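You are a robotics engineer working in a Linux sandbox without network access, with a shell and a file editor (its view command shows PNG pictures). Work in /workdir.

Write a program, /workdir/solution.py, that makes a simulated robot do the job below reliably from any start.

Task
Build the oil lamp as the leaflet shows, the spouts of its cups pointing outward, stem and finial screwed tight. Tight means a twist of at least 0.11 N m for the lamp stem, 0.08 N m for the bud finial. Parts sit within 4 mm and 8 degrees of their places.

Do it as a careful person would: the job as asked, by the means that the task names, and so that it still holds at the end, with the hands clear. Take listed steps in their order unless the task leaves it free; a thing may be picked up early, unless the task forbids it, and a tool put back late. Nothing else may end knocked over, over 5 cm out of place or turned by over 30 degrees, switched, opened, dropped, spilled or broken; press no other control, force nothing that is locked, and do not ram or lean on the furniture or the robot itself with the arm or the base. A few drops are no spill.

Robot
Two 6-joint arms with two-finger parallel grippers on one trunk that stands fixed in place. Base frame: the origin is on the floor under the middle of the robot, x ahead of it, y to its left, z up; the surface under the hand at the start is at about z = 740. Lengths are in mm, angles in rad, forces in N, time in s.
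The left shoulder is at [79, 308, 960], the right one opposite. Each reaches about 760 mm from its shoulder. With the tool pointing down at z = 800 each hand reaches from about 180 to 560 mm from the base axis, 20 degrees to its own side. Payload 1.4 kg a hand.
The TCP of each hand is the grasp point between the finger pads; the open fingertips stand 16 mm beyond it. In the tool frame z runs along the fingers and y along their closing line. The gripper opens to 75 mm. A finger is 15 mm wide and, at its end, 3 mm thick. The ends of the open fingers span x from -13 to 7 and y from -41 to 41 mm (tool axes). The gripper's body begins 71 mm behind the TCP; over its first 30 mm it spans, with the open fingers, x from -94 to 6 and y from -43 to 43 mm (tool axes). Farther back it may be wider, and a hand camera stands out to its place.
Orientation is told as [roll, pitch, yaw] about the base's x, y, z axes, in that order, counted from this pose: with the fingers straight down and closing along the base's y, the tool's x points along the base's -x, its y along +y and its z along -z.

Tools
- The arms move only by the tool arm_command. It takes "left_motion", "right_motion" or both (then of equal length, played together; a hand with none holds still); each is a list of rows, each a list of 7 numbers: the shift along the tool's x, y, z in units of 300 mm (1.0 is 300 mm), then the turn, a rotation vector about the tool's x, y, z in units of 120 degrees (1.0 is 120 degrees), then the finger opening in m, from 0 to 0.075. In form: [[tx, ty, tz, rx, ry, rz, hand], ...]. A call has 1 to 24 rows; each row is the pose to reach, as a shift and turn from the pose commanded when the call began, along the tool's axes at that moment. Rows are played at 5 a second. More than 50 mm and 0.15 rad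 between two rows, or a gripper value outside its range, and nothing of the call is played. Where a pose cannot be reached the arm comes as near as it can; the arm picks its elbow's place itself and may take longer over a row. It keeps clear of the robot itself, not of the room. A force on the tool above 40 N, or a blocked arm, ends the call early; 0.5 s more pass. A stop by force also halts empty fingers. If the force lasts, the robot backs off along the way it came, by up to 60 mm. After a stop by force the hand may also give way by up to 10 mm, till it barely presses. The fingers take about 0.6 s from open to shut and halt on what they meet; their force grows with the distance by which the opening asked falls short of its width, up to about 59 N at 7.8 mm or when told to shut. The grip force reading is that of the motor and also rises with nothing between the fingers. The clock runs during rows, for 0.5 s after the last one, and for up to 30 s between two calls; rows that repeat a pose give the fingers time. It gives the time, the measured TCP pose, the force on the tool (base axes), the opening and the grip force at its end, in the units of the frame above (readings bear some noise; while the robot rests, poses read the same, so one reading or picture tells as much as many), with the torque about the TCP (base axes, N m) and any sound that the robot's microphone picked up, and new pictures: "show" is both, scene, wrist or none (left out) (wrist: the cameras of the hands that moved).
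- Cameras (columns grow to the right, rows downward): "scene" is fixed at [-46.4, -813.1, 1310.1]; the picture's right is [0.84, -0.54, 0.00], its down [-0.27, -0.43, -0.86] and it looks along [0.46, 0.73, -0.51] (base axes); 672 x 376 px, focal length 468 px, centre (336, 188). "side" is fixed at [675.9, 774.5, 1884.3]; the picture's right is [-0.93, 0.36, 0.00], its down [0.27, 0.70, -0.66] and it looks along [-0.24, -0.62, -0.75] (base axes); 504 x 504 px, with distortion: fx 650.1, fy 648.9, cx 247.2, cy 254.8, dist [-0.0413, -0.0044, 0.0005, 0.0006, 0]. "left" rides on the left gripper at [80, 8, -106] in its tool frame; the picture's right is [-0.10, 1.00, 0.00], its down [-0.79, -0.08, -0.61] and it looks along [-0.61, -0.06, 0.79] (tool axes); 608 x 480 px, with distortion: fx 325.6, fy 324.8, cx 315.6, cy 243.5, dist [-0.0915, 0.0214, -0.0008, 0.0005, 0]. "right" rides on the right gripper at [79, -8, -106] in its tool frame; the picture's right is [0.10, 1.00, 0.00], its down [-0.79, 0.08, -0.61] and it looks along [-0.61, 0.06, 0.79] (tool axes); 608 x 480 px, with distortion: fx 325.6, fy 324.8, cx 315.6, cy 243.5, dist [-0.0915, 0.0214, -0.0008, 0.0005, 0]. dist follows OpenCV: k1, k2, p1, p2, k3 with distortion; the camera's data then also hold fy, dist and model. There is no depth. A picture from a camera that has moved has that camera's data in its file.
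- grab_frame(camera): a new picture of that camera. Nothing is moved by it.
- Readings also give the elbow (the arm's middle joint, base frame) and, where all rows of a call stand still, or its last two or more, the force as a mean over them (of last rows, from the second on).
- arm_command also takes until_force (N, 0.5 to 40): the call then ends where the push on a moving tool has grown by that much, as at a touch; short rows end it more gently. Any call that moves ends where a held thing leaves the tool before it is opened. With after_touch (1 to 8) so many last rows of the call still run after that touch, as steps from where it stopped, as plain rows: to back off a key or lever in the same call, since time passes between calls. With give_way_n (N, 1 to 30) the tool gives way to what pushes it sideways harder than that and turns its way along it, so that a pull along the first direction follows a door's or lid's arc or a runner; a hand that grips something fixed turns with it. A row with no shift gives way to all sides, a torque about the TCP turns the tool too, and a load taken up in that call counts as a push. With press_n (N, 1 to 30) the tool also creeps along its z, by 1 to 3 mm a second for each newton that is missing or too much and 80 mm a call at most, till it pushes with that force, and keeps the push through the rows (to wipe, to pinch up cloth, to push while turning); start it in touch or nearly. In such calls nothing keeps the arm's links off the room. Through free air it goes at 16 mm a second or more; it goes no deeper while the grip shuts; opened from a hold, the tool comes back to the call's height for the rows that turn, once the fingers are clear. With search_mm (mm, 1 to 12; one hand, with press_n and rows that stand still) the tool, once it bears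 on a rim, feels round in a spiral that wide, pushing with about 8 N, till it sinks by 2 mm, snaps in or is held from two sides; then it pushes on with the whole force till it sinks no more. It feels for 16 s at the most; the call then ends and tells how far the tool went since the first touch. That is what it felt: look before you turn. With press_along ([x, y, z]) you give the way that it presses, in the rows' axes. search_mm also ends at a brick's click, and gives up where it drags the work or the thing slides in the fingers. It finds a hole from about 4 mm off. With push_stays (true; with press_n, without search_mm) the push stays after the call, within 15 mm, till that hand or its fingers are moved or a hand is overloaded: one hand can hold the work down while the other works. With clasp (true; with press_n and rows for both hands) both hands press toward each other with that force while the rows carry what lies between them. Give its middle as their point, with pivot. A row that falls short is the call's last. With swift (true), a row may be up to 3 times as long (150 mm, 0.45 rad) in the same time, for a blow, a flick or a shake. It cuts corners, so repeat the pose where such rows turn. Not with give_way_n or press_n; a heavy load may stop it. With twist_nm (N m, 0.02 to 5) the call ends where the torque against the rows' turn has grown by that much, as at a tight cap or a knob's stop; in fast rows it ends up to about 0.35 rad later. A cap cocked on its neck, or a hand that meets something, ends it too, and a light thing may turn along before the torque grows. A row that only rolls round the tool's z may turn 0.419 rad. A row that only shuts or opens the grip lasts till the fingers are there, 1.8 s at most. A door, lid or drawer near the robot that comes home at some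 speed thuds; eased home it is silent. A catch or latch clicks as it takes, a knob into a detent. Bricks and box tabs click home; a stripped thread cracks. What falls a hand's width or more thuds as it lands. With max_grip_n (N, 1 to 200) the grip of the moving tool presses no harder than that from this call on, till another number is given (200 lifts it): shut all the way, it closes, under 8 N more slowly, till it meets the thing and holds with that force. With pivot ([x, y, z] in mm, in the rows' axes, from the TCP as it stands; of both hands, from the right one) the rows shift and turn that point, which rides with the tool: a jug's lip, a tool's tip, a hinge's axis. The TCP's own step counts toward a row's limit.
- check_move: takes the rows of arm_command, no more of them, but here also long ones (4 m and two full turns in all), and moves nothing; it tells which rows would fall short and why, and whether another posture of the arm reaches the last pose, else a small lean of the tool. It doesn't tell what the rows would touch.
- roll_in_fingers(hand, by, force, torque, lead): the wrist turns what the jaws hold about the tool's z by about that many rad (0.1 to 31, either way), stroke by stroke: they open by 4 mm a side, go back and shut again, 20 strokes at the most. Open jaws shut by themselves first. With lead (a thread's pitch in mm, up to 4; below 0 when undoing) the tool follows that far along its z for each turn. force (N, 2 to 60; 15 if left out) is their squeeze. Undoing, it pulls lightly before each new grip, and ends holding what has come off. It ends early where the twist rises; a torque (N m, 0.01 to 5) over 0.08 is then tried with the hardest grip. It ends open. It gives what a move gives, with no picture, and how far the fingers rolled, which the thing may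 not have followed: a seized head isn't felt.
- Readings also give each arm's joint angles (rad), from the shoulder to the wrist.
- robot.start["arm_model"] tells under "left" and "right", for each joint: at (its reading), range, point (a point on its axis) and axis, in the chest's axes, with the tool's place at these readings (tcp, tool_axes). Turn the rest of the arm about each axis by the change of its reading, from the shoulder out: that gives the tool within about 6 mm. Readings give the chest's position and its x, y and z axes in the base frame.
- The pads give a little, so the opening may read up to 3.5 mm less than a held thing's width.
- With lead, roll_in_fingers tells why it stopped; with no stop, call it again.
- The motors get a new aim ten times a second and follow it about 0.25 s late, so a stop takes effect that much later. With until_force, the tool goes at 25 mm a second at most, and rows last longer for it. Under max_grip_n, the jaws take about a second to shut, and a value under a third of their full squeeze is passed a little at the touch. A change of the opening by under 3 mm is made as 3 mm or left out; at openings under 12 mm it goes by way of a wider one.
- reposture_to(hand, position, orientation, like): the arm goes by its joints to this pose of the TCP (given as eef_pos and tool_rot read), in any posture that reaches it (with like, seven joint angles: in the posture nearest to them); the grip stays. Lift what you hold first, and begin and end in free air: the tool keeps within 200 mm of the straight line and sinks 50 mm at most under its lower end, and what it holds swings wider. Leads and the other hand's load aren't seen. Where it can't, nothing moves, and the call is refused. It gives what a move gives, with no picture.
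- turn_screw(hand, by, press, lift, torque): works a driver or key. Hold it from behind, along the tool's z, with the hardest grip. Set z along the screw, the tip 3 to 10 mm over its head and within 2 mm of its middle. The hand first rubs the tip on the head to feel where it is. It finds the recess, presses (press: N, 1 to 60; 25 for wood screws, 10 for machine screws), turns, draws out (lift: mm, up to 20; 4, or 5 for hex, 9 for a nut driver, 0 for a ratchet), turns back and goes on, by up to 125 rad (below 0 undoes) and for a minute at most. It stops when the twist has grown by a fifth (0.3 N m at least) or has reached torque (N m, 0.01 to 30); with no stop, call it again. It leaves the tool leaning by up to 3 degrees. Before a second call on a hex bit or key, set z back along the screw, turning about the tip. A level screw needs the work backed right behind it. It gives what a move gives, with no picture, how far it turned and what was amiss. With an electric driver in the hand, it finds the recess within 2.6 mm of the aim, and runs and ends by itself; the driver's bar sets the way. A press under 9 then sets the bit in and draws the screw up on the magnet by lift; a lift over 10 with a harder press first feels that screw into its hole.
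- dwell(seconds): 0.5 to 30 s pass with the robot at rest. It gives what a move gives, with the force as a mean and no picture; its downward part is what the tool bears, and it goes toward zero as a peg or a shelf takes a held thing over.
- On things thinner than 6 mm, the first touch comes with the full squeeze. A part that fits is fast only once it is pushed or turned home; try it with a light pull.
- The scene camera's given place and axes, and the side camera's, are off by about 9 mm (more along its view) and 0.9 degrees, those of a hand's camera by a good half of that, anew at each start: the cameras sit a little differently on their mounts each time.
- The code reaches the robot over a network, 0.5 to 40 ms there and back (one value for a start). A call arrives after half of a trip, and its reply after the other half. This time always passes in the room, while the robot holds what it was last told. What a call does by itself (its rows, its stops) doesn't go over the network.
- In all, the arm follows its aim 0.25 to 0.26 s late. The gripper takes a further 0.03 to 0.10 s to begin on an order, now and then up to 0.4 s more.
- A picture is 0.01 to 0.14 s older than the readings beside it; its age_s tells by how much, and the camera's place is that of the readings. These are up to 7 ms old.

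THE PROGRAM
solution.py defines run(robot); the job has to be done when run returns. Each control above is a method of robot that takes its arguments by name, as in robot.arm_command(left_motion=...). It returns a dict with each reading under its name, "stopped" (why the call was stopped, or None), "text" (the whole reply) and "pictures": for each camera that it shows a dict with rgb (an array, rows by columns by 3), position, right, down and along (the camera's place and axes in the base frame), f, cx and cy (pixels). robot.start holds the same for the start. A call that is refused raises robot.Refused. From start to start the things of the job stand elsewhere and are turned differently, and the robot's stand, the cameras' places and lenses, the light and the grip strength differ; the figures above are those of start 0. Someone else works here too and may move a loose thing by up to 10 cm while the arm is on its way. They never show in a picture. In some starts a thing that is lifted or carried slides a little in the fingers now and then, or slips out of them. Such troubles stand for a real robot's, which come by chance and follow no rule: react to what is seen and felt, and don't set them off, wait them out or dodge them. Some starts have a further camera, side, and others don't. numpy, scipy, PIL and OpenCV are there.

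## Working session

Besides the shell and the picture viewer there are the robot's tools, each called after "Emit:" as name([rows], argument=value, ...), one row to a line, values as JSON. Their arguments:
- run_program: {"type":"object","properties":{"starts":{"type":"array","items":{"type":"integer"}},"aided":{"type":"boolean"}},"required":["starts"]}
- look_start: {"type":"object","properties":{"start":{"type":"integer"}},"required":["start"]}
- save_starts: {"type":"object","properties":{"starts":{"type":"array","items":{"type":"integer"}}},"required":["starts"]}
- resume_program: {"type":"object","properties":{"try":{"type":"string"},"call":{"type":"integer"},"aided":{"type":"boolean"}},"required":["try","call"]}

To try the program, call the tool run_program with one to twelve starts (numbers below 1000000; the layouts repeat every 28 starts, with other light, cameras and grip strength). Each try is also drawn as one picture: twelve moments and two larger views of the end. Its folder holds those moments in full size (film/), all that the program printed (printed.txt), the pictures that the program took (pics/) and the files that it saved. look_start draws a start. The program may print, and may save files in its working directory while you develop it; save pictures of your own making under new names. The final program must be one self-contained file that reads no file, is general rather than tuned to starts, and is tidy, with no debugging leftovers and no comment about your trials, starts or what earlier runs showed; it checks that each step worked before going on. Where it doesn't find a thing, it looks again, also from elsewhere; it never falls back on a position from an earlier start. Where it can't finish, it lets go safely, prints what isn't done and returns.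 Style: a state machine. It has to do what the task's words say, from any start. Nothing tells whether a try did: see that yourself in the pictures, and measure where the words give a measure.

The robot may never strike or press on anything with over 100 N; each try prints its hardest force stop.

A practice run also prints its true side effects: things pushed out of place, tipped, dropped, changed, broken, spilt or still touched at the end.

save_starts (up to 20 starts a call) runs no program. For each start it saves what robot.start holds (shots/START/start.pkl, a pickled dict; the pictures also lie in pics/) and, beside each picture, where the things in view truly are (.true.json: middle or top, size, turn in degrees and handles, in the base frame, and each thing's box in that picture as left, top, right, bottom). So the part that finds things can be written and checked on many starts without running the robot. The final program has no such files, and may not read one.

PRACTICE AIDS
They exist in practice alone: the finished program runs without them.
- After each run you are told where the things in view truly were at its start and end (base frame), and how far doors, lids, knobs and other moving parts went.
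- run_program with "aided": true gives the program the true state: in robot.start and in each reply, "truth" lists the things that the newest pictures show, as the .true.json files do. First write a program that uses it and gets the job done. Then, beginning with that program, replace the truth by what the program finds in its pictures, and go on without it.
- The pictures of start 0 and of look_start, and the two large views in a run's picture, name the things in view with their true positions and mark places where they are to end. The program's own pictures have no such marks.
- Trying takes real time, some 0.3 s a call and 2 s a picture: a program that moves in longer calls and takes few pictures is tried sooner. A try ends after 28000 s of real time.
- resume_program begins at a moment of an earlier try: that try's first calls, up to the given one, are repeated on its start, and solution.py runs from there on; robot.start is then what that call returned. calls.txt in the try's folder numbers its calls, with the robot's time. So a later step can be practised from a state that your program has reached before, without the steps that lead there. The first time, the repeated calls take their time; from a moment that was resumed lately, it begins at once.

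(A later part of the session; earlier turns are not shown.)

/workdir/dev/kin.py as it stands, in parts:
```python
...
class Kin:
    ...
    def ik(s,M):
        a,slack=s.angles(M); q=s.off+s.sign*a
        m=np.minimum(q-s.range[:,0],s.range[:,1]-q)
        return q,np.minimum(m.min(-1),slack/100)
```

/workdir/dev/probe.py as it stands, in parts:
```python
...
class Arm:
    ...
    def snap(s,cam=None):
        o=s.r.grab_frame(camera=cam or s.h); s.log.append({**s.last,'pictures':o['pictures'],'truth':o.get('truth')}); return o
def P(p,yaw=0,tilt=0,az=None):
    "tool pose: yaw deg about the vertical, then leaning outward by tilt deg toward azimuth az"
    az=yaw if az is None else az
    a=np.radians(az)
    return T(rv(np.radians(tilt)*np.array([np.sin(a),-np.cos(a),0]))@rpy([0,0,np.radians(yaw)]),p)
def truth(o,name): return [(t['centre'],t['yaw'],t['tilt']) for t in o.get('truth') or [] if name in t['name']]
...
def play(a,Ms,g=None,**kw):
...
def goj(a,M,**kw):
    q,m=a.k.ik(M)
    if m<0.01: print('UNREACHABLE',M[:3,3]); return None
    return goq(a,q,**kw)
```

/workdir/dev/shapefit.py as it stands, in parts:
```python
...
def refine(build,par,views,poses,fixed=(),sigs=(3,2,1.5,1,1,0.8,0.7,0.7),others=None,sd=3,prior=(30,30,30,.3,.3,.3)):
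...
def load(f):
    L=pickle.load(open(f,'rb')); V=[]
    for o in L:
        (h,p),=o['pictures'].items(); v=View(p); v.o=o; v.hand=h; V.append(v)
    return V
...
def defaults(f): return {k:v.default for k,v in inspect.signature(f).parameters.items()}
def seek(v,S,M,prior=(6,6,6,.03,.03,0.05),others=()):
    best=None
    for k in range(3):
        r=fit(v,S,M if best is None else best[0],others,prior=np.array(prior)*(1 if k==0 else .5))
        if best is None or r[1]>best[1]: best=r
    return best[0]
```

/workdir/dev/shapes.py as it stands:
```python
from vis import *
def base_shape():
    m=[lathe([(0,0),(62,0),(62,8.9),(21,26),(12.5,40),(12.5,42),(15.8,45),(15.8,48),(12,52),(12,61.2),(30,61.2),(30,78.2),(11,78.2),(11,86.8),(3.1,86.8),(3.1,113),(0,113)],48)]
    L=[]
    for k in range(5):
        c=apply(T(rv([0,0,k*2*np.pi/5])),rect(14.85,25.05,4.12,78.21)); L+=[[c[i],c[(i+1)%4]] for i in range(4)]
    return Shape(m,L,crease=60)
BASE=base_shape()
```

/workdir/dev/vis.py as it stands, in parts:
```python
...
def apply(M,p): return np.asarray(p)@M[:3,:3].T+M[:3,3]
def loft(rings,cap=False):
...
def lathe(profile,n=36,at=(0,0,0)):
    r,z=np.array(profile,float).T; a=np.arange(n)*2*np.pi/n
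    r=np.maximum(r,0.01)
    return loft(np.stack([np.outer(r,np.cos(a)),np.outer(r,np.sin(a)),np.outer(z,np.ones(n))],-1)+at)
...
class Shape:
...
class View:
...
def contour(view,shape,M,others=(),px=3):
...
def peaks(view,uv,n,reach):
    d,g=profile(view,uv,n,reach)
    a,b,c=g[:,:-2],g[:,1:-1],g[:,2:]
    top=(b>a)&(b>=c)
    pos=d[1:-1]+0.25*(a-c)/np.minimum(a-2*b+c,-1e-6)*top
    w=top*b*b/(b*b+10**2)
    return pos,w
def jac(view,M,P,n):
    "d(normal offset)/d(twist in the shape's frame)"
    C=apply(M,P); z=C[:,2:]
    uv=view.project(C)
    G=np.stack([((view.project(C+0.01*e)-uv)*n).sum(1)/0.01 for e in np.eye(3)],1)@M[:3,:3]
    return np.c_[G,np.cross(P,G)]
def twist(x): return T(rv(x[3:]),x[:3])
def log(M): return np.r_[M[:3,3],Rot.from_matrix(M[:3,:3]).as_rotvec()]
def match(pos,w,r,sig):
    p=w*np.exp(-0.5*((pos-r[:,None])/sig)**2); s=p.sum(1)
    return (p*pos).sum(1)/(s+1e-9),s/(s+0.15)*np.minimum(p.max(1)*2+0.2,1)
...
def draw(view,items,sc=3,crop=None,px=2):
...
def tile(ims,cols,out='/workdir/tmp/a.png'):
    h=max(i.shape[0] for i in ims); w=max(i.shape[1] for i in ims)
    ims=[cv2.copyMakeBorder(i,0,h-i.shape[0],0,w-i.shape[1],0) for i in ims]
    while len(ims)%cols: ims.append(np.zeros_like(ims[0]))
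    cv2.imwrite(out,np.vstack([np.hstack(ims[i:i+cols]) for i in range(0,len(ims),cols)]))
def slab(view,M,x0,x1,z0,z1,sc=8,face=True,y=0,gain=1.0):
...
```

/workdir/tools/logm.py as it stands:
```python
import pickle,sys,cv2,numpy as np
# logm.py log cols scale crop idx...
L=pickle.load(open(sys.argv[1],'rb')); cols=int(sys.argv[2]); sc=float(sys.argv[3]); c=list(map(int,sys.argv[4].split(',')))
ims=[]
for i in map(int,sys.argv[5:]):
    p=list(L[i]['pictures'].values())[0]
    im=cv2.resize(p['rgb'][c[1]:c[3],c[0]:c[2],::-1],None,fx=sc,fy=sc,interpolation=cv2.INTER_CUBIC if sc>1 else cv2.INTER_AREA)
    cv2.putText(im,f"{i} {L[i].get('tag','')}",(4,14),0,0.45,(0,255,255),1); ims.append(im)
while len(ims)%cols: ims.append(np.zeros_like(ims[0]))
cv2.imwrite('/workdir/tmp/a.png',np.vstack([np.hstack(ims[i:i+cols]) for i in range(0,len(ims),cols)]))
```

```bash
cd /workdir; cat > tmp/t5.py <<'E'
import sys; sys.path.insert(0,'/workdir/dev')
from shapefit import *
from scipy.optimize import least_squares
D=pickle.load(open('/workdir/data/cal.pkl','rb'))
for s in (9,2):
  st=pickle.load(open(f'/workdir/shots/{s}/start.pkl','rb'))
  for h in ('right','left'):
    k=Kin(st['arm_model'][h],np.array([0,0,960.])); d=[x for x in D if x['s']==s and x['h']==h and x['sc']>0.5]
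    X=inv(d[0]['tool'])@d[0]['read']
    def grav(q):
        # gravity torque per joint for point masses
        Ms=[np.eye(4)]
        for p,a,dq in zip(k.point,k.axis,q-k.at):
            R=rv(a*dq); Ms.append(Ms[-1]@T(R,p-R@p))
        com=[(2,(k.point[1]+k.point[2])/2,1.5),(3,(k.point[2]+k.point[3])/2,1.0),(4,k.point[4],0.45),(5,k.point[5],0.4),(6,apply(k.home,[-40,0,-95]),0.7)]
        t=np.zeros(6)
        for j in range(6):
            for l,c,m in com:
                if l>j: t[j]+=np.cross(apply(Ms[l],c)-apply(Ms[j],k.point[j]),[0,0,-9.81e-3*m])@(Ms[j][:3,:3]@k.axis[j])
        return t
    for x in d: x['qq']=k.ik(x['tool'])[0]; x['g']=grav(x['qq']); x['L']=np.linalg.cholesky(x['A']).T
    for name,use in [('offsets',[1,0,0]),('+play',[1,1,0]),('+play+flex',[1,1,1])]:
        def cam(p,x): return x['tool']@inv(k.fk(x['qq']))@k.fk(x['qq']+p[:6]-use[1]*p[12:18]*x['sg']+use[2]*p[18:24]*x['g'])@X@twist(p[6:12])
        def res(p): return np.r_[np.concatenate([x['L']@log(inv(x['M'])@inv(cam(p,x))@x['W']) for x in d])/3,p[:6]/0.05,p[6:9]/4,p[9:12]/0.008,p[12:]/0.02]
        r=least_squares(res,np.zeros(24),x_scale=np.r_[[.01]*6,[1]*3,[.01]*15]); p=r.x
        E=np.array([log(inv(x['M'])@inv(cam(p,x))@x['W']@T(None,[0,0,0])) for x in d]); 
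        E[:,:3]+=np.cross(E[:,3:],[0,0,78]); E*=[1,1,1,57.3,57.3,57.3]
        print(s,h,name,len(d),'rms',E.std(0),'off',p[:6]*57.3,'cam',p[6:9],p[9:12]*57.3); 
        if use[2]: print('      play',p[12:18]*57.3,'flex',p[18:]*57.3)
E
time python3 tmp/t5.py
```

```text
9 right offsets 29 rms [0.84 0.78 0.68 0.25 0.31 0.2 ] off [ 0.08  0.22  0.69 -0.56  1.21 -2.32] cam [ 8.2   4.56 -4.74] [-0.58 -0.18 -0.51]
9 right +play 29 rms [0.68 0.7  0.64 0.21 0.25 0.3 ] off [ 0.05  0.24  0.66 -0.53  1.18 -2.07] cam [ 7.85  4.6  -4.95] [-0.59 -0.12 -0.44]
9 right +play+flex 29 rms [0.62 0.62 0.43 0.32 0.23 0.3 ] off [ 0.03  1.32 -0.24  0.29  1.13 -2.07] cam [ 8.03  3.59 -5.11] [-0.85 -0.17 -0.48]
      play [ 0.09 -0.05  0.16 -0.13  0.01 -0.24] flex [-0.   -0.05 -0.03  0.21 -0.73 -0.04]
9 left offsets 22 rms [1.31 1.71 1.57 0.37 0.33 0.22] off [-1.6   1.11  0.48  1.43 -0.4  -1.15] cam [ 1.25 -0.96 -9.67] [-0.54  0.76  0.57]
9 left +play 22 rms [1.28 1.36 1.45 0.34 0.26 0.13] off [-1.59  0.96  0.54  1.5  -0.47 -0.68] cam [ 1.93 -1.25 -9.41] [-0.53  0.67  0.47]
9 left +play+flex 22 rms [1.   1.1  0.89 0.67 0.38 0.23] off [-1.78  4.48 -5.98  3.28 -0.64 -1.35] cam [  2.07  -2.21 -11.56] [-1.07  0.65  0.46]
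      play [ 0.08 -0.3   0.62 -0.49 -0.13  0.1 ] flex [-0.   -0.23  0.83 -0.97 -2.34  0.13]
2 right offsets 26 rms [0.81 0.68 0.53 0.34 0.31 0.2 ] off [-0.04  0.26  0.29 -0.64 -0.43 -3.37] cam [-0.19 -3.15  2.17] [ 0.24 -0.61 -0.57]
2 right +play 26 rms [0.29 0.36 0.49 0.24 0.24 0.2 ] off [-0.08  0.28  0.24 -0.6  -0.48 -2.9 ] cam [-0.8  -3.27  1.83] [ 0.2  -0.5  -0.45]
2 right +play+flex 26 rms [0.24 0.29 0.26 0.18 0.23 0.2 ] off [-0.08 -0.15 -0.23 -0.8  -0.48 -2.91] cam [-0.89 -2.45  2.02] [ 0.38 -0.48 -0.43]
      play [ 0.14 -0.02  0.11 -0.06  0.02  0.11] flex [0.   0.04 0.12 0.02 0.13 0.  ]
2 left offsets 26 rms [0.87 0.76 1.46 0.36 0.41 0.21] off [ 0.82 -0.79  0.66 -1.2   0.26 -3.98] cam [ 1.45  2.7  -5.32] [-0.56  0.37  0.36]
2 left +play 26 rms [0.85 0.7  1.45 0.38 0.43 0.24] off [ 0.82 -0.69  0.56 -1.15  0.28 -3.66] cam [ 1.5   2.93 -5.63] [-0.54  0.38  0.36]
2 left +play+flex 26 rms [0.68 0.65 0.37 0.14 0.21 0.18] off [ 0.92 -3.4   4.21 -3.07  0.51 -3.56] cam [ 2.57  6.11 -4.08] [0.23 0.17 0.15]
      play [ 0.19 -0.04  0.08 -0.03  0.23  0.1 ] flex [ 0.    0.17 -0.32  0.52  0.31  0.22]
real	0m11.147s
user	0m11.270s
sys	0m0.048s
```

```bash
cd /workdir
cat > solution.py <<'E'
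import sys; sys.path.insert(0,'/workdir/dev')
from probe import *
def run(robot):
    sys.stdout=open("out.txt","w",buffering=1)
    a=Arm(robot,'right'); b=Arm(robot,'left')
    goj(a,P([300,-450,950],-30)); goj(b,P([440,300,900],0,25))
    for g in (75,55,35,15,0):
        play(b,[b.M]*5,g=g/1000); b.snap(); b.log[-1]['tag']=('open',b.last['left_opening'])
    goj(b,P([360,60,900],-20,0),g=0.05)
    for yaw,tilt,p in [(90,45,[380,-60,900]),(90,25,[380,-70,900]),(60,50,[330,-60,900])]:
        goj(a,P([330,-250,930],yaw,tilt)); goj(a,P(p,yaw,tilt)); a.snap(); a.log[-1]['tag']=('other',yaw); a.log[-1]['other']=b.last; print(a.last['text'][-300:])
    goj(a,P([330,-250,930],60,40))
    goj(b,P([360,60,900],-110,0),g=0.05)
    for yaw,tilt,p in [(90,45,[360,-110,900])]:
        goj(a,P([330,-250,930],yaw,tilt)); goj(a,P(p,yaw,tilt)); a.snap(); a.log[-1]['tag']=('other',yaw); a.log[-1]['other']=b.last; print(a.last['text'][-300:])
    goj(a,P([300,-450,950],-30))
    def view(a,tag,target,yaw,tilt,back,up=0):
        M=P([0,0,0],yaw,tilt); cam=M[:3,:3]@np.array([79,0,-106.]); M[:3,3]=np.array(target)+cam/np.linalg.norm(cam)*back+[0,0,up]
        if a.k.ik(M)[1]<0.02: print('skip',tag,yaw,tilt); return
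        for H in (a.M.copy(),M.copy()): H[2,3]=880; goj(a,H,hold=0)
        goj(a,M,step=15,hold=3); a.snap(); a.log[-1]['tag']=(tag,yaw,tilt)
    b.g=0.075
    for yaw,tilt,back,up in [(-10,40,5,25),(-10,10,0,28),(-10,-15,0,35),(-90,30,20,28),(80,20,20,28),(-50,30,5,28),(40,30,5,28)]: view(b,'stem',[392,248,760],yaw,tilt,back,up)
    pickle.dump(a.log+b.log,open('log.pkl','wb'))
E
python3 tools/truth.py 15 | grep stem
```

```text
   lamp stem [392.0, 248.0, 760.0] [26.0, 26.0, 90.0] 73.0 93 [743.0, 778.0] 
```

Emit:
run_program(starts=[15], aided=true)

```text
start 15: the program ran to its end; ended at 90 s after 56 calls; force stops 0; side effects: none; picture: runs/011_start15/film.png
truly, at the start (base frame, mm): lamp arm middle [504.0, 384.0, 780.0], turned 0.0 degrees; oil cup middle [305.0, -346.0, 753.0], turned -146.0 degrees; lamp arm middle [504.0, 342.0, 780.0], turned 0.0 degrees; oil cup middle [434.0, -322.0, 762.0], turned -81.0 degrees; lamp arm middle [504.0, 300.0, 780.0], turned 0.0 degrees; oil cup middle [469.0, -188.0, 762.0], turned 127.0 degrees; lamp arm middle [504.0, 258.0, 780.0], turned 0.0 degrees; oil cup middle [601.0, -155.0, 762.0], turned 170.0 degrees; lamp arm middle [504.0, 216.0, 780.0], turned 0.0 degrees; oil cup middle [340.0, -24.0, 762.0], turned 92.0 degrees; locking collar middle [599.0, 38.0, 757.0], turned 73.0 degrees; top dish middle [635.0, -272.0, 758.0], turned -120.0 degrees; lamp stem middle [392.0, 248.0, 760.0], turned 73.0 degrees; bud finial middle [479.0, -101.0, 760.0], turned -37.0 degrees; oil lamp base middle [475.0, 50.0, 805.0], turned -90.0 degrees; red felt board middle [465.0, 50.0, 762.0], turned -90.0 degrees
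truly, at the end (base frame, mm): lamp arm middle [504.0, 384.0, 780.0], turned 0.0 degrees; oil cup middle [305.0, -346.0, 753.0], turned -146.0 degrees; lamp arm middle [504.0, 342.0, 780.0], turned 0.0 degrees; oil cup middle [434.0, -322.0, 762.0], turned -81.0 degrees; lamp arm middle [504.0, 300.0, 780.0], turned 0.0 degrees; oil cup middle [469.0, -188.0, 762.0], turned 127.0 degrees; lamp arm middle [504.0, 258.0, 780.0], turned 0.0 degrees; oil cup middle [601.0, -155.0, 762.0], turned 170.0 degrees; lamp arm middle [504.0, 216.0, 780.0], turned 0.0 degrees; oil cup middle [340.0, -24.0, 762.0], turned 92.0 degrees; locking collar middle [599.0, 38.0, 757.0], turned 73.0 degrees; top dish middle [635.0, -272.0, 758.0], turned -120.0 degrees; lamp stem middle [392.0, 248.0, 760.0], turned 73.0 degrees; bud finial middle [479.0, -101.0, 760.0], turned -37.0 degrees; red felt board middle [465.0, 50.0, 762.0], turned -90.0 degrees; oil lamp base middle [475.0, 50.0, 805.0], turned -90.0 degrees
```

```bash
cd /workdir; cp runs/011_start15/log.pkl data/close15.pkl; grep -i -E "reach|skip|STOP" runs/011_start15/out.txt;  python3 tools/logm.py data/close15.pkl 3 0.8 0,0,608,480 0 1 3 4 6 8 9 10 12
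```

```text
(no output)
```

View /workdir/tmp/a.png

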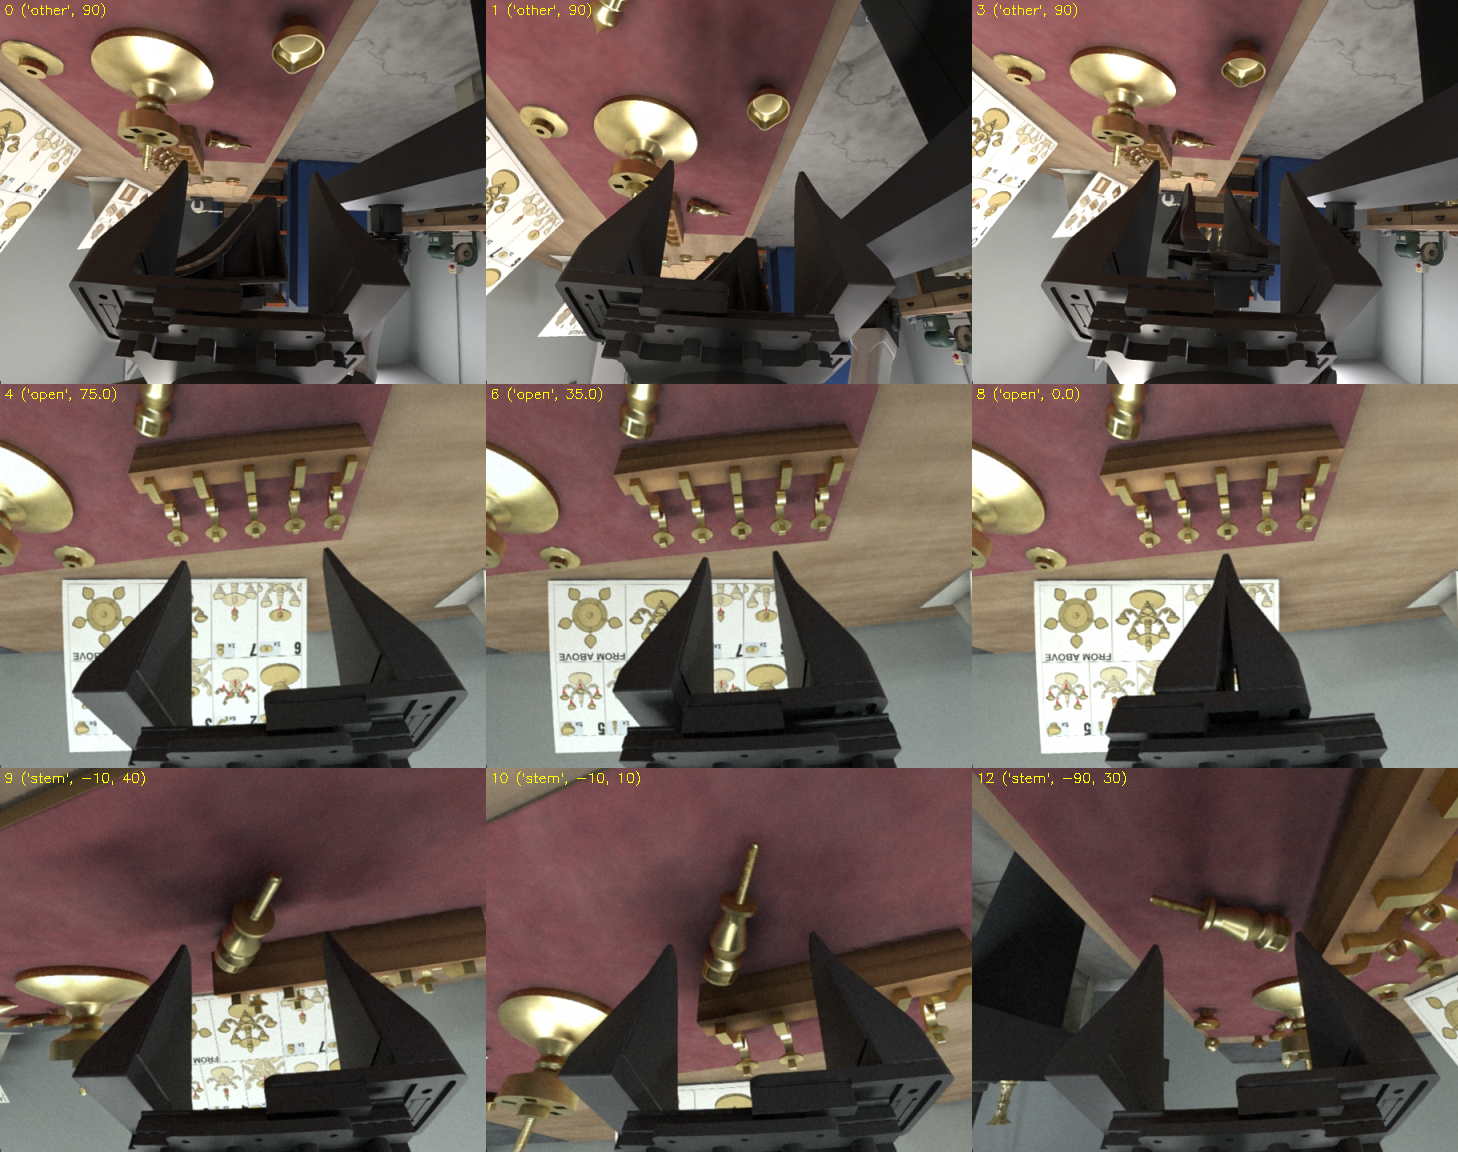

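```bash
cd /workdir; cat > tmp/t6.py <<'E'
import sys; sys.path.insert(0,'/workdir/dev')
from shapefit import *
A=load('/workdir/data/close0.pkl'); B=load('/workdir/data/close15.pkl')
def g(im,c,sc): return cv2.resize((255*(im[c[1]:c[3],c[0]:c[2],::-1]/255.)**0.5).astype(np.uint8),None,fx=sc,fy=sc,interpolation=cv2.INTER_CUBIC)
m=np.mean([v.rgb for v in A[:23]],0)
im=g(m,[40,170,560,400],2.6)
tile([im,np.hstack([g(B[0].rgb,[200,230,400,390],3.3),g(B[3].rgb,[220,220,420,380],3.3)[:,:]])],1)
E
python3 tmp/t6.py
```

```text
(no output)
```

View /workdir/tmp/a.png

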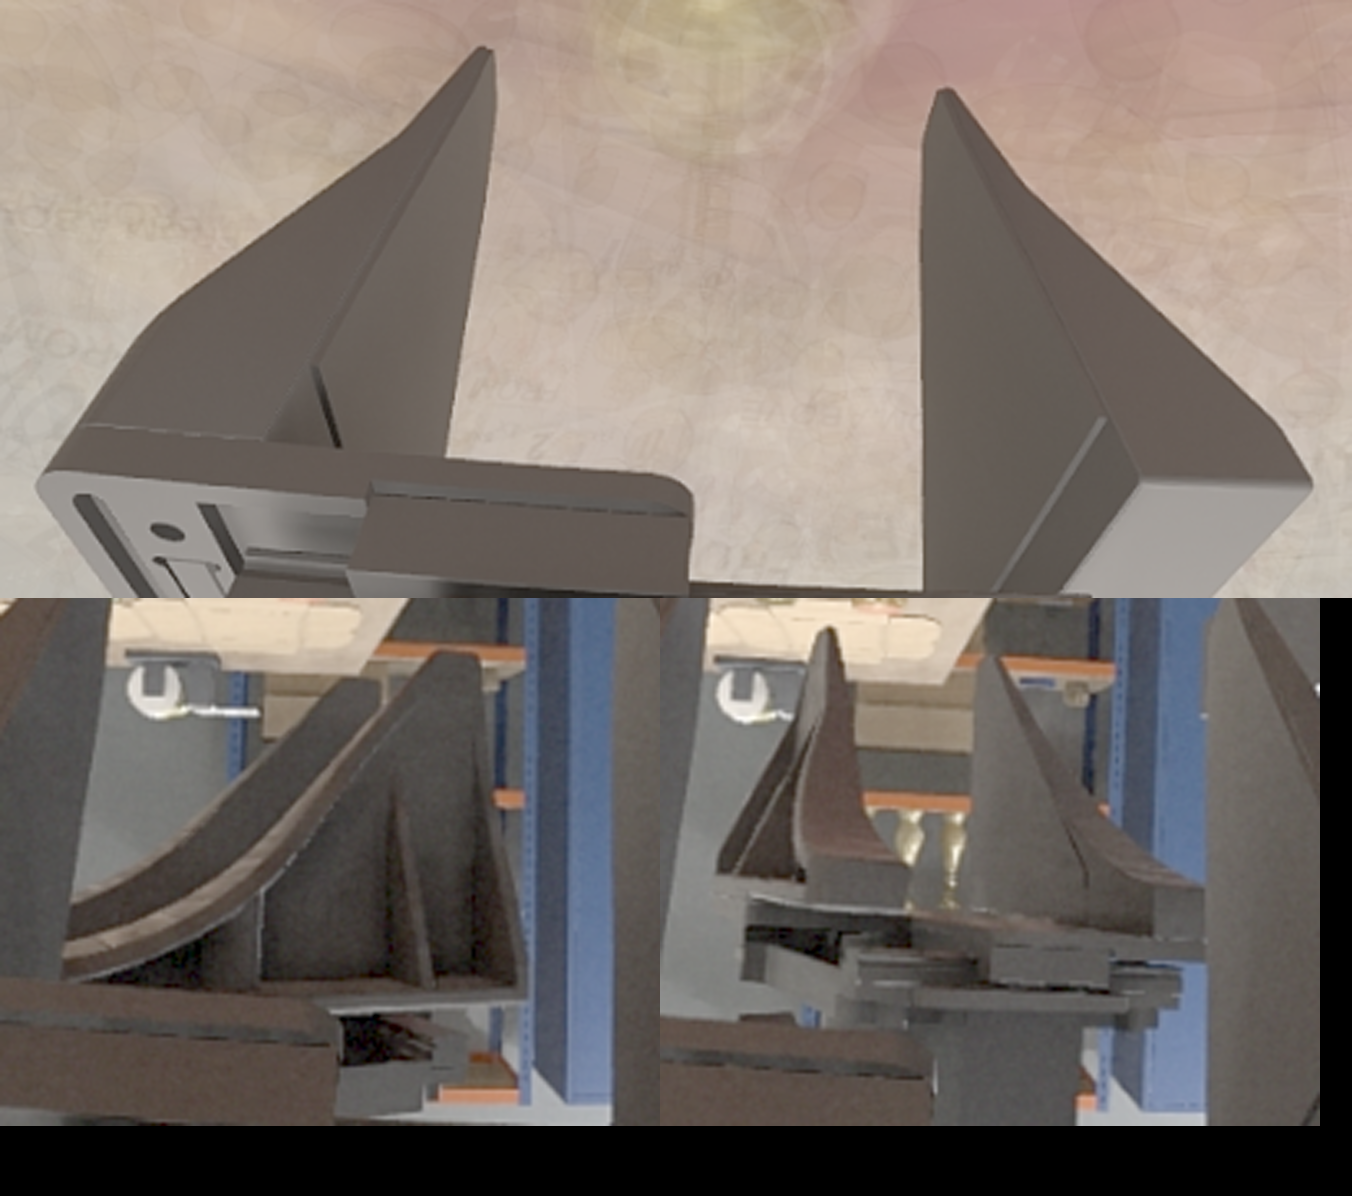

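```bash
cd /workdir; cat > tmp/t7.py <<'E'
import sys; sys.path.insert(0,'/workdir/dev')
from shapefit import *
B=load('/workdir/data/close15.pkl')[4:9]
def fing(op,z0=16,f0=5.5,b0=-3.5,t0=2.5,z1=12,f1=6.5,b1=-8,t1=3.5,z2=-5,f2=6.5,b2=-21,t2=7,z3=-44,f3=6.5,b3=-60,t3=22,z4=-62,f4=6.5,b4=-90,t4=23,yi=0,yr=0):
    S=[(z4,f4,b4,t4,yr),(z3,f3,b3,t3,yr*.7),(z2,f2,b2,t2,yr*.25),(z1,f1,b1,t1,0),(z0,f0,b0,t0,0)]
    v,f=loft([[[b,op/2+yi+y,z],[x,op/2+yi+y,z],[x,op/2+yi+y+t,z],[b,op/2+yi+y+min(t,6.0),z]] for z,x,b,t,y in S],cap=True)
    return Shape([(v,f),(v*[1,-1,1],f[:,::-1])],crease=60)
par=defaults(fing); par.pop('op')
views=[]; nominal=[]
def nom(o,h,v): return inv(v.read)@T(rpy(o[h+'_tool_rot']),o[h+'_eef_pos'])
for v in B: views.append((v,v.o['left_opening'],0))
nominal.append(nom(B[0].o,'left',B[0]))
for s in range(28):
    d=pickle.load(open(f'/workdir/shots/{s}/start.pkl','rb'))
    for h in ('left','right'):
        v=View(d['pictures'][h]); views.append((v,75,len(nominal))); nominal.append(nom(d,h,v))
print(inv(nominal[1]),inv(nominal[2]))
cams=[inv(M) for M in nominal]
S=fing(75,**par)
poses=[seek([v for v,o,k in views if k==i][0],S,M,prior=(4,4,4,.01,.01,.01)) for i,M in enumerate(nominal)]
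names=[k for k in par if k not in('z0',)]; m=len(names); p0=np.array([par[k] for k in names],float)
sdp=np.array([3,3,5,.009,.009,.009])
for rnd,sig in enumerate((4,3,3,2,2,1.5,1.5,1,1,.8,.8,.7)):
    cache={}
    rows=[]
    if rnd in (4,7):
        S=fing(75,**par); poses=[seek([v for v,o,k in views if k==i][0],S,M,prior=(2,2,3,.01,.01,.01)) for i,M in enumerate(poses)]
    for v,op,i in views:
        if op not in cache:
            S=fing(op,**par); cache[op]=S,np.array([(fing(op,**{**par,k:par[k]+0.01}).V-S.V)/0.01 for k in names])
        S,dV=cache[op]; M=poses[i]
        P,uv,n=contour(v,S,M,(),3); k,u=S.src; ok=(P[:,2]>-52)&(uv[:,1]<340); P,uv,n,k,u=P[ok],uv[ok],n[ok],k[ok],u[ok]
        seg=dV[:,S.E[k]]; dP=seg[:,:,0]*(1-u[:,None])+seg[:,:,1]*u[:,None]
        J=jac(v,M,P,n); rows.append((i,np.c_[(dP*J[None,:,:3]).sum(2).T,J],*peaks(v,uv,n,2.5*sig+2)))
    N=m+6*len(poses); x=np.zeros(N); cur=np.array([par[k] for k in names],float)
    for it in range(4):
        A=np.zeros((N,N)); b=np.zeros(N); A[:m,:m]=np.eye(m)/16; b[:m]=(p0-cur)/16; sc=[]
        for i,M in enumerate(poses):
            e=lambda y: log(inv(cams[i])@inv(M@twist(y)))/sdp
            e0=e(np.zeros(6)); G=np.array([(e(d*1e-4)-e0)/1e-4 for d in np.eye(6)]).T; ix=slice(m+6*i,m+6*i+6)
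            A[ix,ix]+=G.T@G; b[ix]-=G.T@e0
        for i,J,pos,w in rows:
            ix=np.r_[:m,m+6*i:m+6*i+6]; r=J@x[ix]; d,k=match(pos,w,r,sig); k=k/sig**2*0.3*(4 if i==0 else 1)
            A[np.ix_(ix,ix)]+=(J.T*k)@J; b[ix]+=J.T@(k*d); sc.append((w*np.exp(-0.5*((pos-r[:,None])/0.8)**2)).max(1).mean())
        x=np.linalg.solve(A,b)
    for j,k in enumerate(names): par[k]+=x[j]
    poses=[M@twist(x[m+6*i:m+6*i+6]) for i,M in enumerate(poses)]
print(np.array(sc)); print(', '.join(f'{k}={par[k]:.2f}' for k in par))
E=np.array([log(inv(c)@inv(M)) for c,M in zip(cams,poses)])*[1,1,1,57.3,57.3,57.3]; print(E.mean(0),E.std(0)); print(E[[0,31,19,20,5,6]])
tile([draw(views[j][0],[(fing(views[j][1],**par),poses[views[j][2]])],2,[40,180,600,400]) for j in (2,6,10)],1)
E
time python3 tmp/t7.py
```

```text
[[  -0.1    -0.79   -0.61   79.39]
 [   1.     -0.08   -0.06    7.77]
 [   0.     -0.61    0.79 -105.27]
 [   0.      0.      0.      1.  ]] [[   0.1    -0.79   -0.61   80.45]
 [   1.      0.08    0.06   -6.95]
 [   0.     -0.61    0.79 -105.71]
 [   0.      0.      0.      1.  ]]
[0.84 0.85 0.88 0.87 0.12 0.71 0.77 0.65 0.68 0.72 0.69 0.64 0.71 0.65 0.74 0.74 0.73 0.63 0.66 0.69 0.69 0.72 0.67 0.7  0.68 0.67 0.71 0.69 0.68 0.64 0.76 0.71 0.74 0.68 0.76 0.65 0.74 0.68 0.69
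 0.68 0.78 0.65 0.68 0.58 0.71 0.71 0.76 0.71 0.73 0.64 0.68 0.64 0.72 0.7  0.77 0.7  0.75 0.7  0.79 0.72 0.73]
z0=16.00, f0=6.24, b0=-4.38, t0=2.77, z1=2.77, f1=6.48, b1=-16.46, t1=4.95, z2=-10.70, f2=6.11, b2=-29.75, t2=6.65, z3=-47.14, f3=6.67, b3=-61.06, t3=19.42, z4=-61.85, f4=6.04, b4=-90.00, t4=21.73, yi=0.04, yr=4.22
[-0.44 -0.1  -0.51  0.02 -0.01 -0.01] [3.16 3.5  5.97 0.3  0.22 0.29]
[[-1.69 -1.76  1.01  0.44  0.06  0.32]
 [-1.27 -1.87  0.12  0.4  -0.06  0.35]
 [ 3.59 -3.05 -7.02 -0.25  0.39  0.33]
 [ 5.75  1.85 -2.78 -0.58  0.12 -0.09]
 [ 2.63  4.39 -6.53 -0.12  0.16  0.16]
 [-2.43 -5.75  3.66  0.42 -0.25 -0.13]]
real	0m22.813s
user	0m41.816s
sys	0m0.558s
```

View /workdir/tmp/a.png

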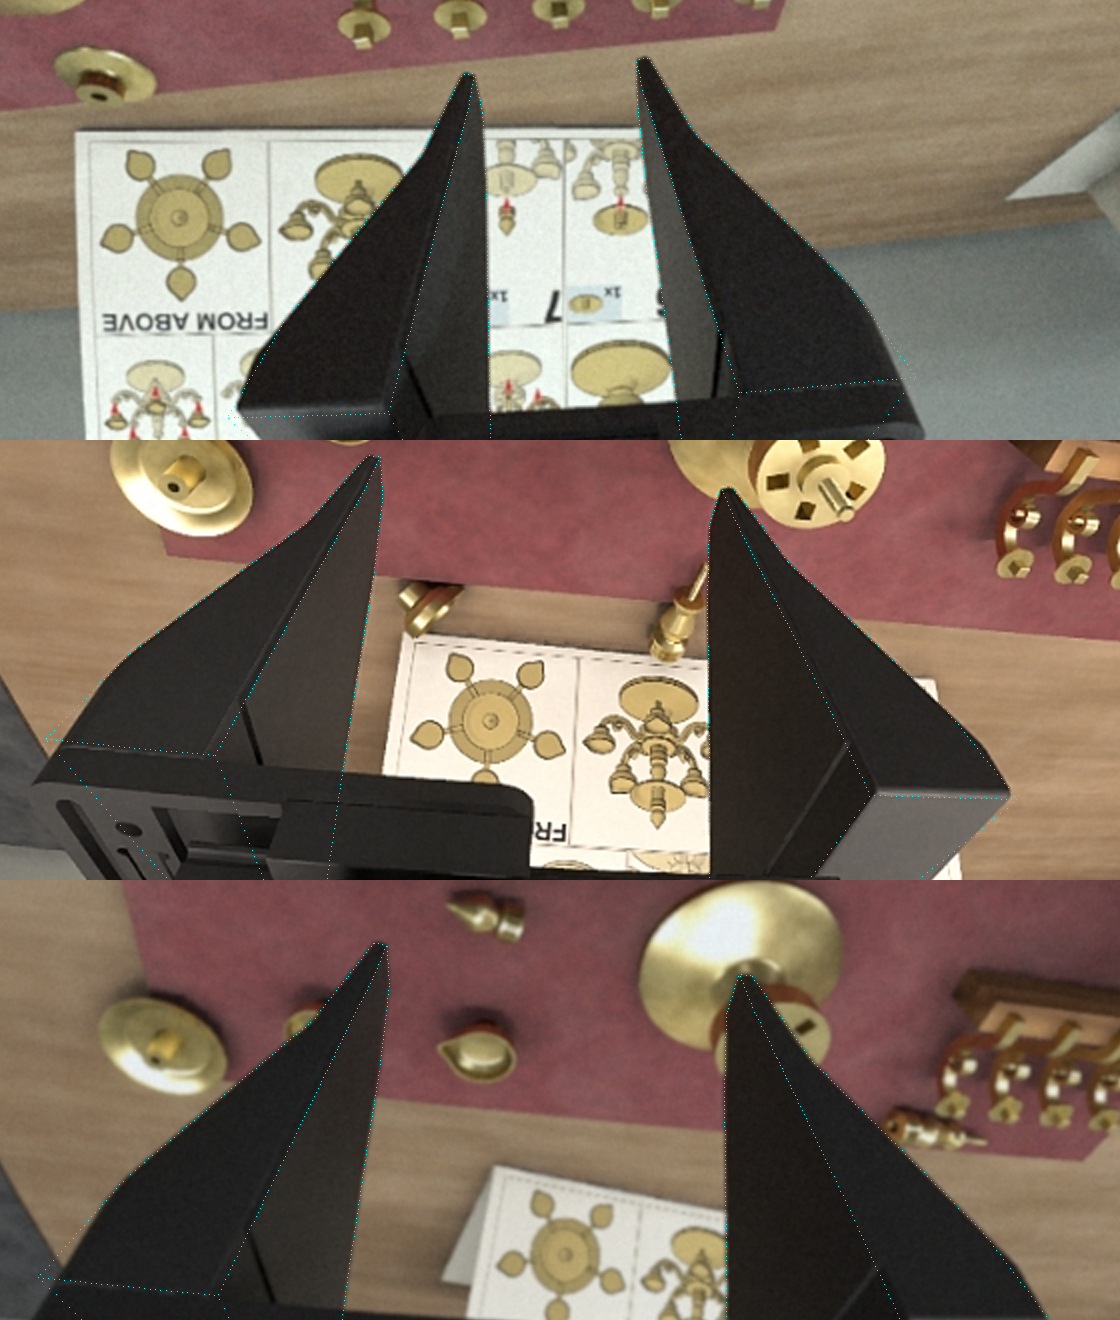

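```bash
cd /workdir; cat > tmp/t8.py <<'E'
import sys; sys.path.insert(0,'/workdir/dev')
from shapefit import *
A=load('/workdir/data/close0.pkl'); B=load('/workdir/data/close15.pkl')[9:]
def lying(c,az,tilt,h): return T(rv([0,0,np.radians(az)])@rv([0,np.radians(tilt),0]),c)@T(None,[0,0,-h/2])
def stem(r0=11.5,z0=0,R=12.5,z1=2,z2=12,r3=9,z3=15,r4=9,z4=17,r5=12,z5=24,r6=7,z6=44,r7=7,z7=48,r8=10,z8=52,z9=55,pr=2.5,H=90):
    return Shape([lathe([(0,0),(r0,z0),(R,z1),(R,z2),(r3,z3),(r4,z4),(r5,z5),(r6,z6),(r7,z7),(r8,z8),(r8,z9),(pr,z9),(pr,H),(0,H)],24)],crease=60)
S=stem(); V=B; P=[seek(v,S,inv(v.read)@lying([392,248,760],163,93,90),prior=(5,5,5,.04,.04,.001)) for v in V]
par,P=refine(stem,defaults(stem),V,P,fixed=['H','z0'],prior=(30,30,30,.1,.1,.001)); S=stem(**par)
ims=[slab(V[i],P[i],-18,18,-6,96,6,gain=1.5) for i in (1,2,3,4)]
def fin(r0=10,R=11,z1=1.5,z2=11,r3=5,z3=15,r4=5,z4=16,r5=10,z5=24,z6=26,H=43,tr=0.5):
    return Shape([lathe([(0,0),(r0,0),(R,z1),(R,z2),(r3,z3),(r4,z4),(r5,z5),(r5,z6),(tr,H),(0,H)],24)],crease=60)
S2=fin(); V2=A[18:23]; P2=[seek(v,S2,inv(v.read)@lying([349,-474,758],65,68,43),prior=(5,5,5,.1,.1,.001)) for v in V2]
par,P2=refine(fin,defaults(fin),V2,P2,fixed=['H'],prior=(30,30,30,.1,.1,.001)); S2=fin(**par)
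ims+=[slab(V2[i],P2[i],-16,16,-6,48,8,gain=1.5) for i in (0,2)]
tile(ims,6,'/workdir/tmp/b.png')
tile([draw(V[i],[(S,P[i])],2.5,'auto') for i in (1,3,4)]+[draw(V2[i],[(S2,P2[i])],3,'auto') for i in (0,2,3)],3)
cv2.imwrite('/workdir/tmp/c.png',np.vstack([cv2.copyMakeBorder(x,0,0,0,1600-x.shape[1],0) for x in (cv2.imread('/workdir/tmp/b.png'),cv2.imread('/workdir/tmp/a.png'))]))
E
time python3 tmp/t8.py
```

```text
scores [0.23 0.26 0.34 0.47 0.38 0.41 0.41]
r0=11.32, z0=0.00, R=11.52, z1=1.54, z2=12.81, r3=11.19, z3=15.84, r4=8.59, z4=17.05, r5=12.53, z5=22.34, r6=6.70, z6=42.97, r7=6.25, z7=50.42, r8=10.74, z8=54.87, z9=55.05, pr=1.22, H=90.00
sd [0.33 0.12 1.09 2.47 0.31 0.53 0.39 0.28 0.12 0.34 0.22 0.91 0.23 0.4  0.15 0.27 0.19 0.04]
scores [0.56 0.55 0.62 0.56 0.56]
r0=10.42, R=11.71, z1=0.35, z2=10.39, r3=5.51, z3=13.49, r4=6.88, z4=13.78, r5=11.54, z5=22.61, z6=25.54, H=43.00, tr=0.73
sd [1.99 0.17 0.48 0.39 0.89 0.43 0.22 0.41 0.21 0.52 0.44 0.31]
real	0m1.540s
user	0m2.248s
sys	0m0.119s
```

View /workdir/tmp/c.png

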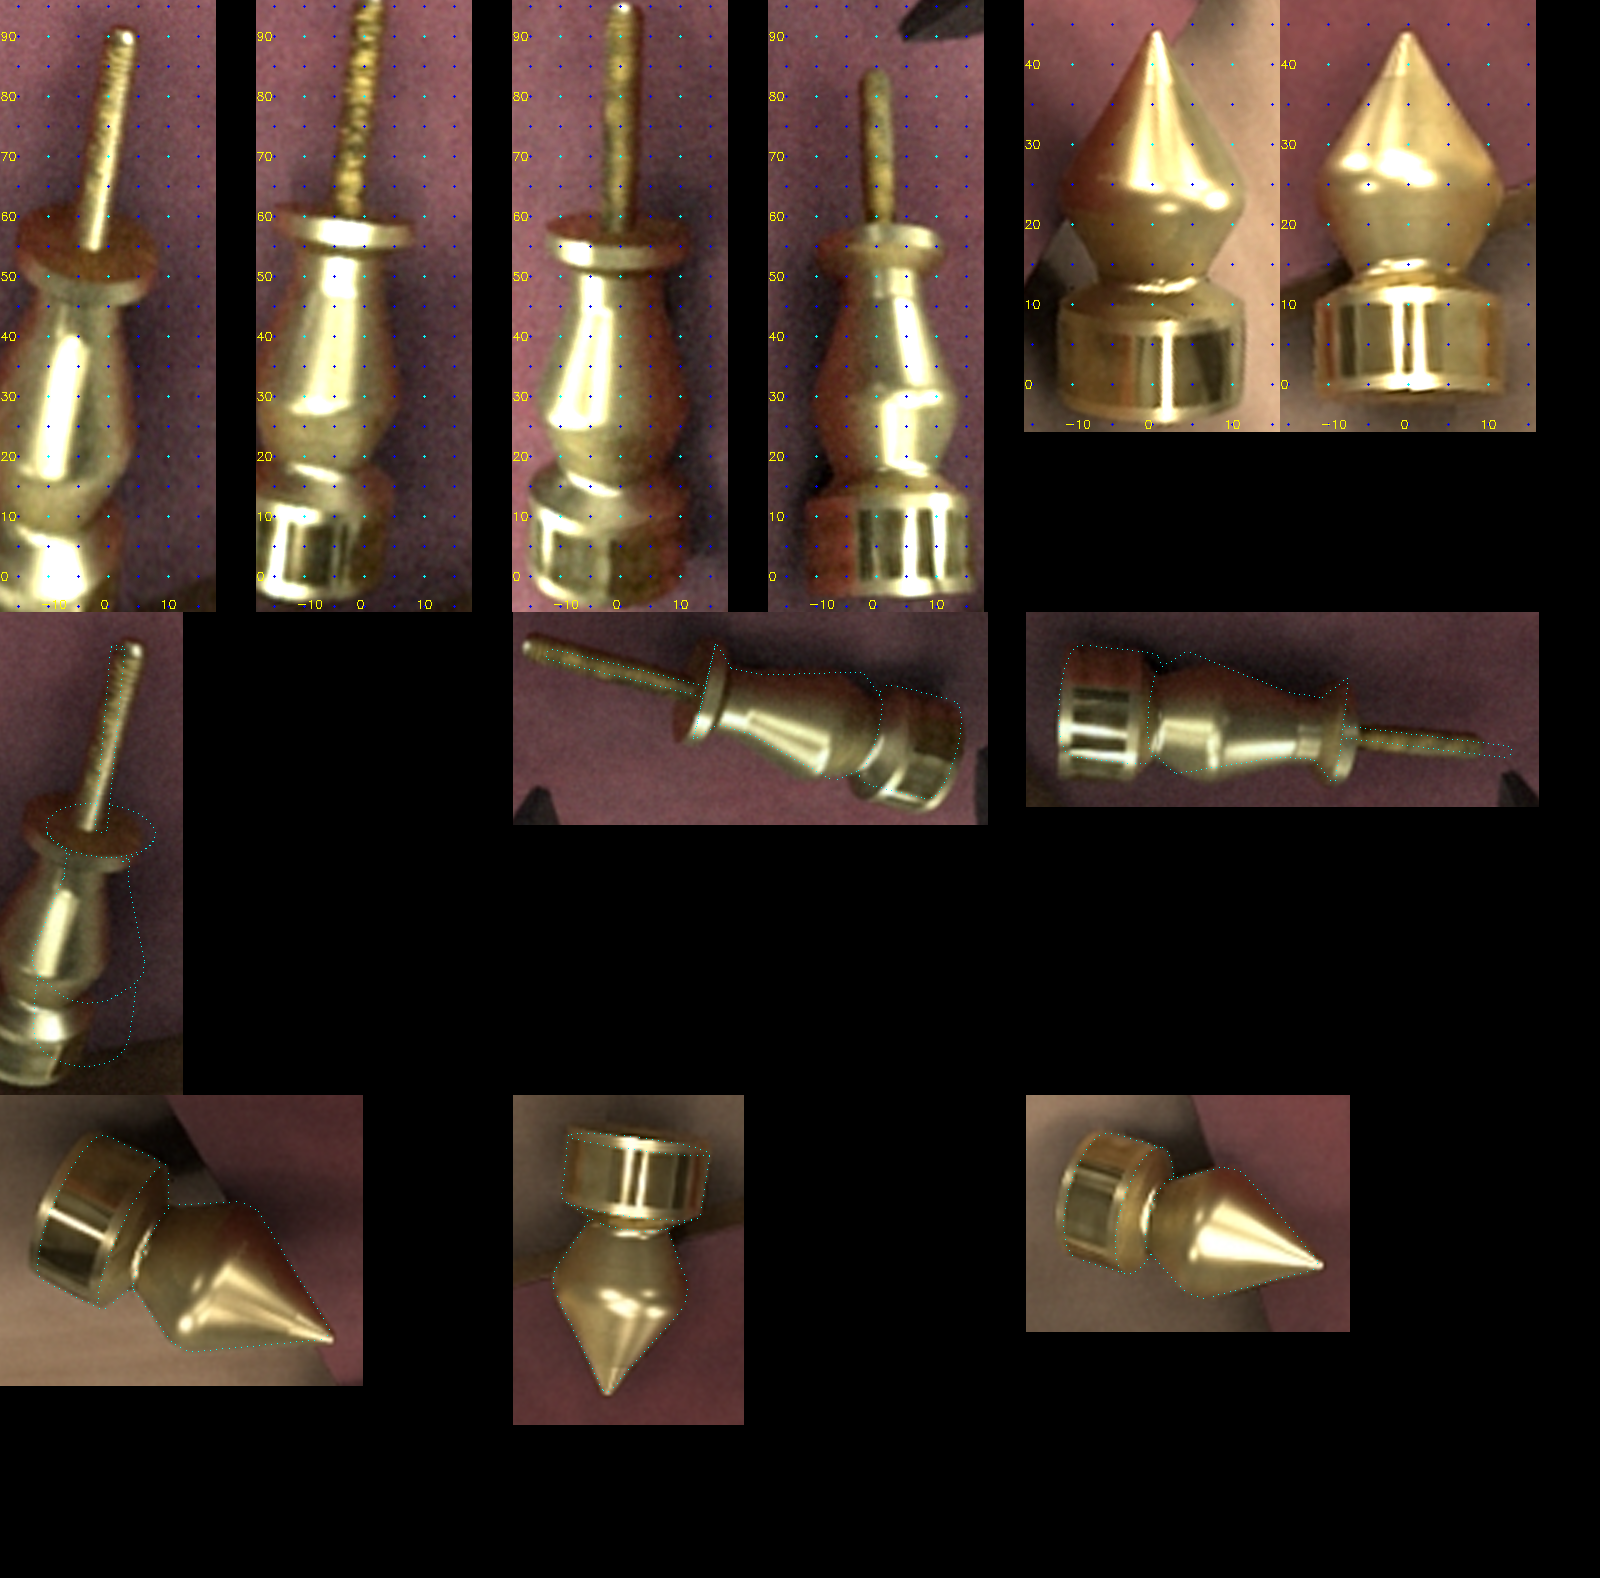

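```bash
cd /workdir; cat > tmp/t9.py <<'E'
import sys; sys.path.insert(0,'/workdir/dev')
from shapefit import *
A=load('/workdir/data/close0.pkl'); B=load('/workdir/data/close15.pkl')
ims=[]
for v in (B[13],A[13],A[27],View(pickle.load(open('/workdir/shots/2/start.pkl','rb'))['pictures']['right'])):
    im=v.rgb[20:300,130:480].astype(np.float32); L=np.log(cv2.GaussianBlur(im,(0,0),0.7)+10)
    ims.append(im[:,:,::-1].astype(np.uint8))
    for f in (L[...,0]-L[...,2],(L[...,1]-L[...,2])*1.5,(L[...,1]*1.3-0.3*L[...,0]-L[...,2])*1.5):
        ims.append(cv2.cvtColor(np.clip(f*150+60,0,255).astype(np.uint8),cv2.COLOR_GRAY2BGR))
tile(ims,4)
E
python3 tmp/t9.py
```

```text
(no output)
```

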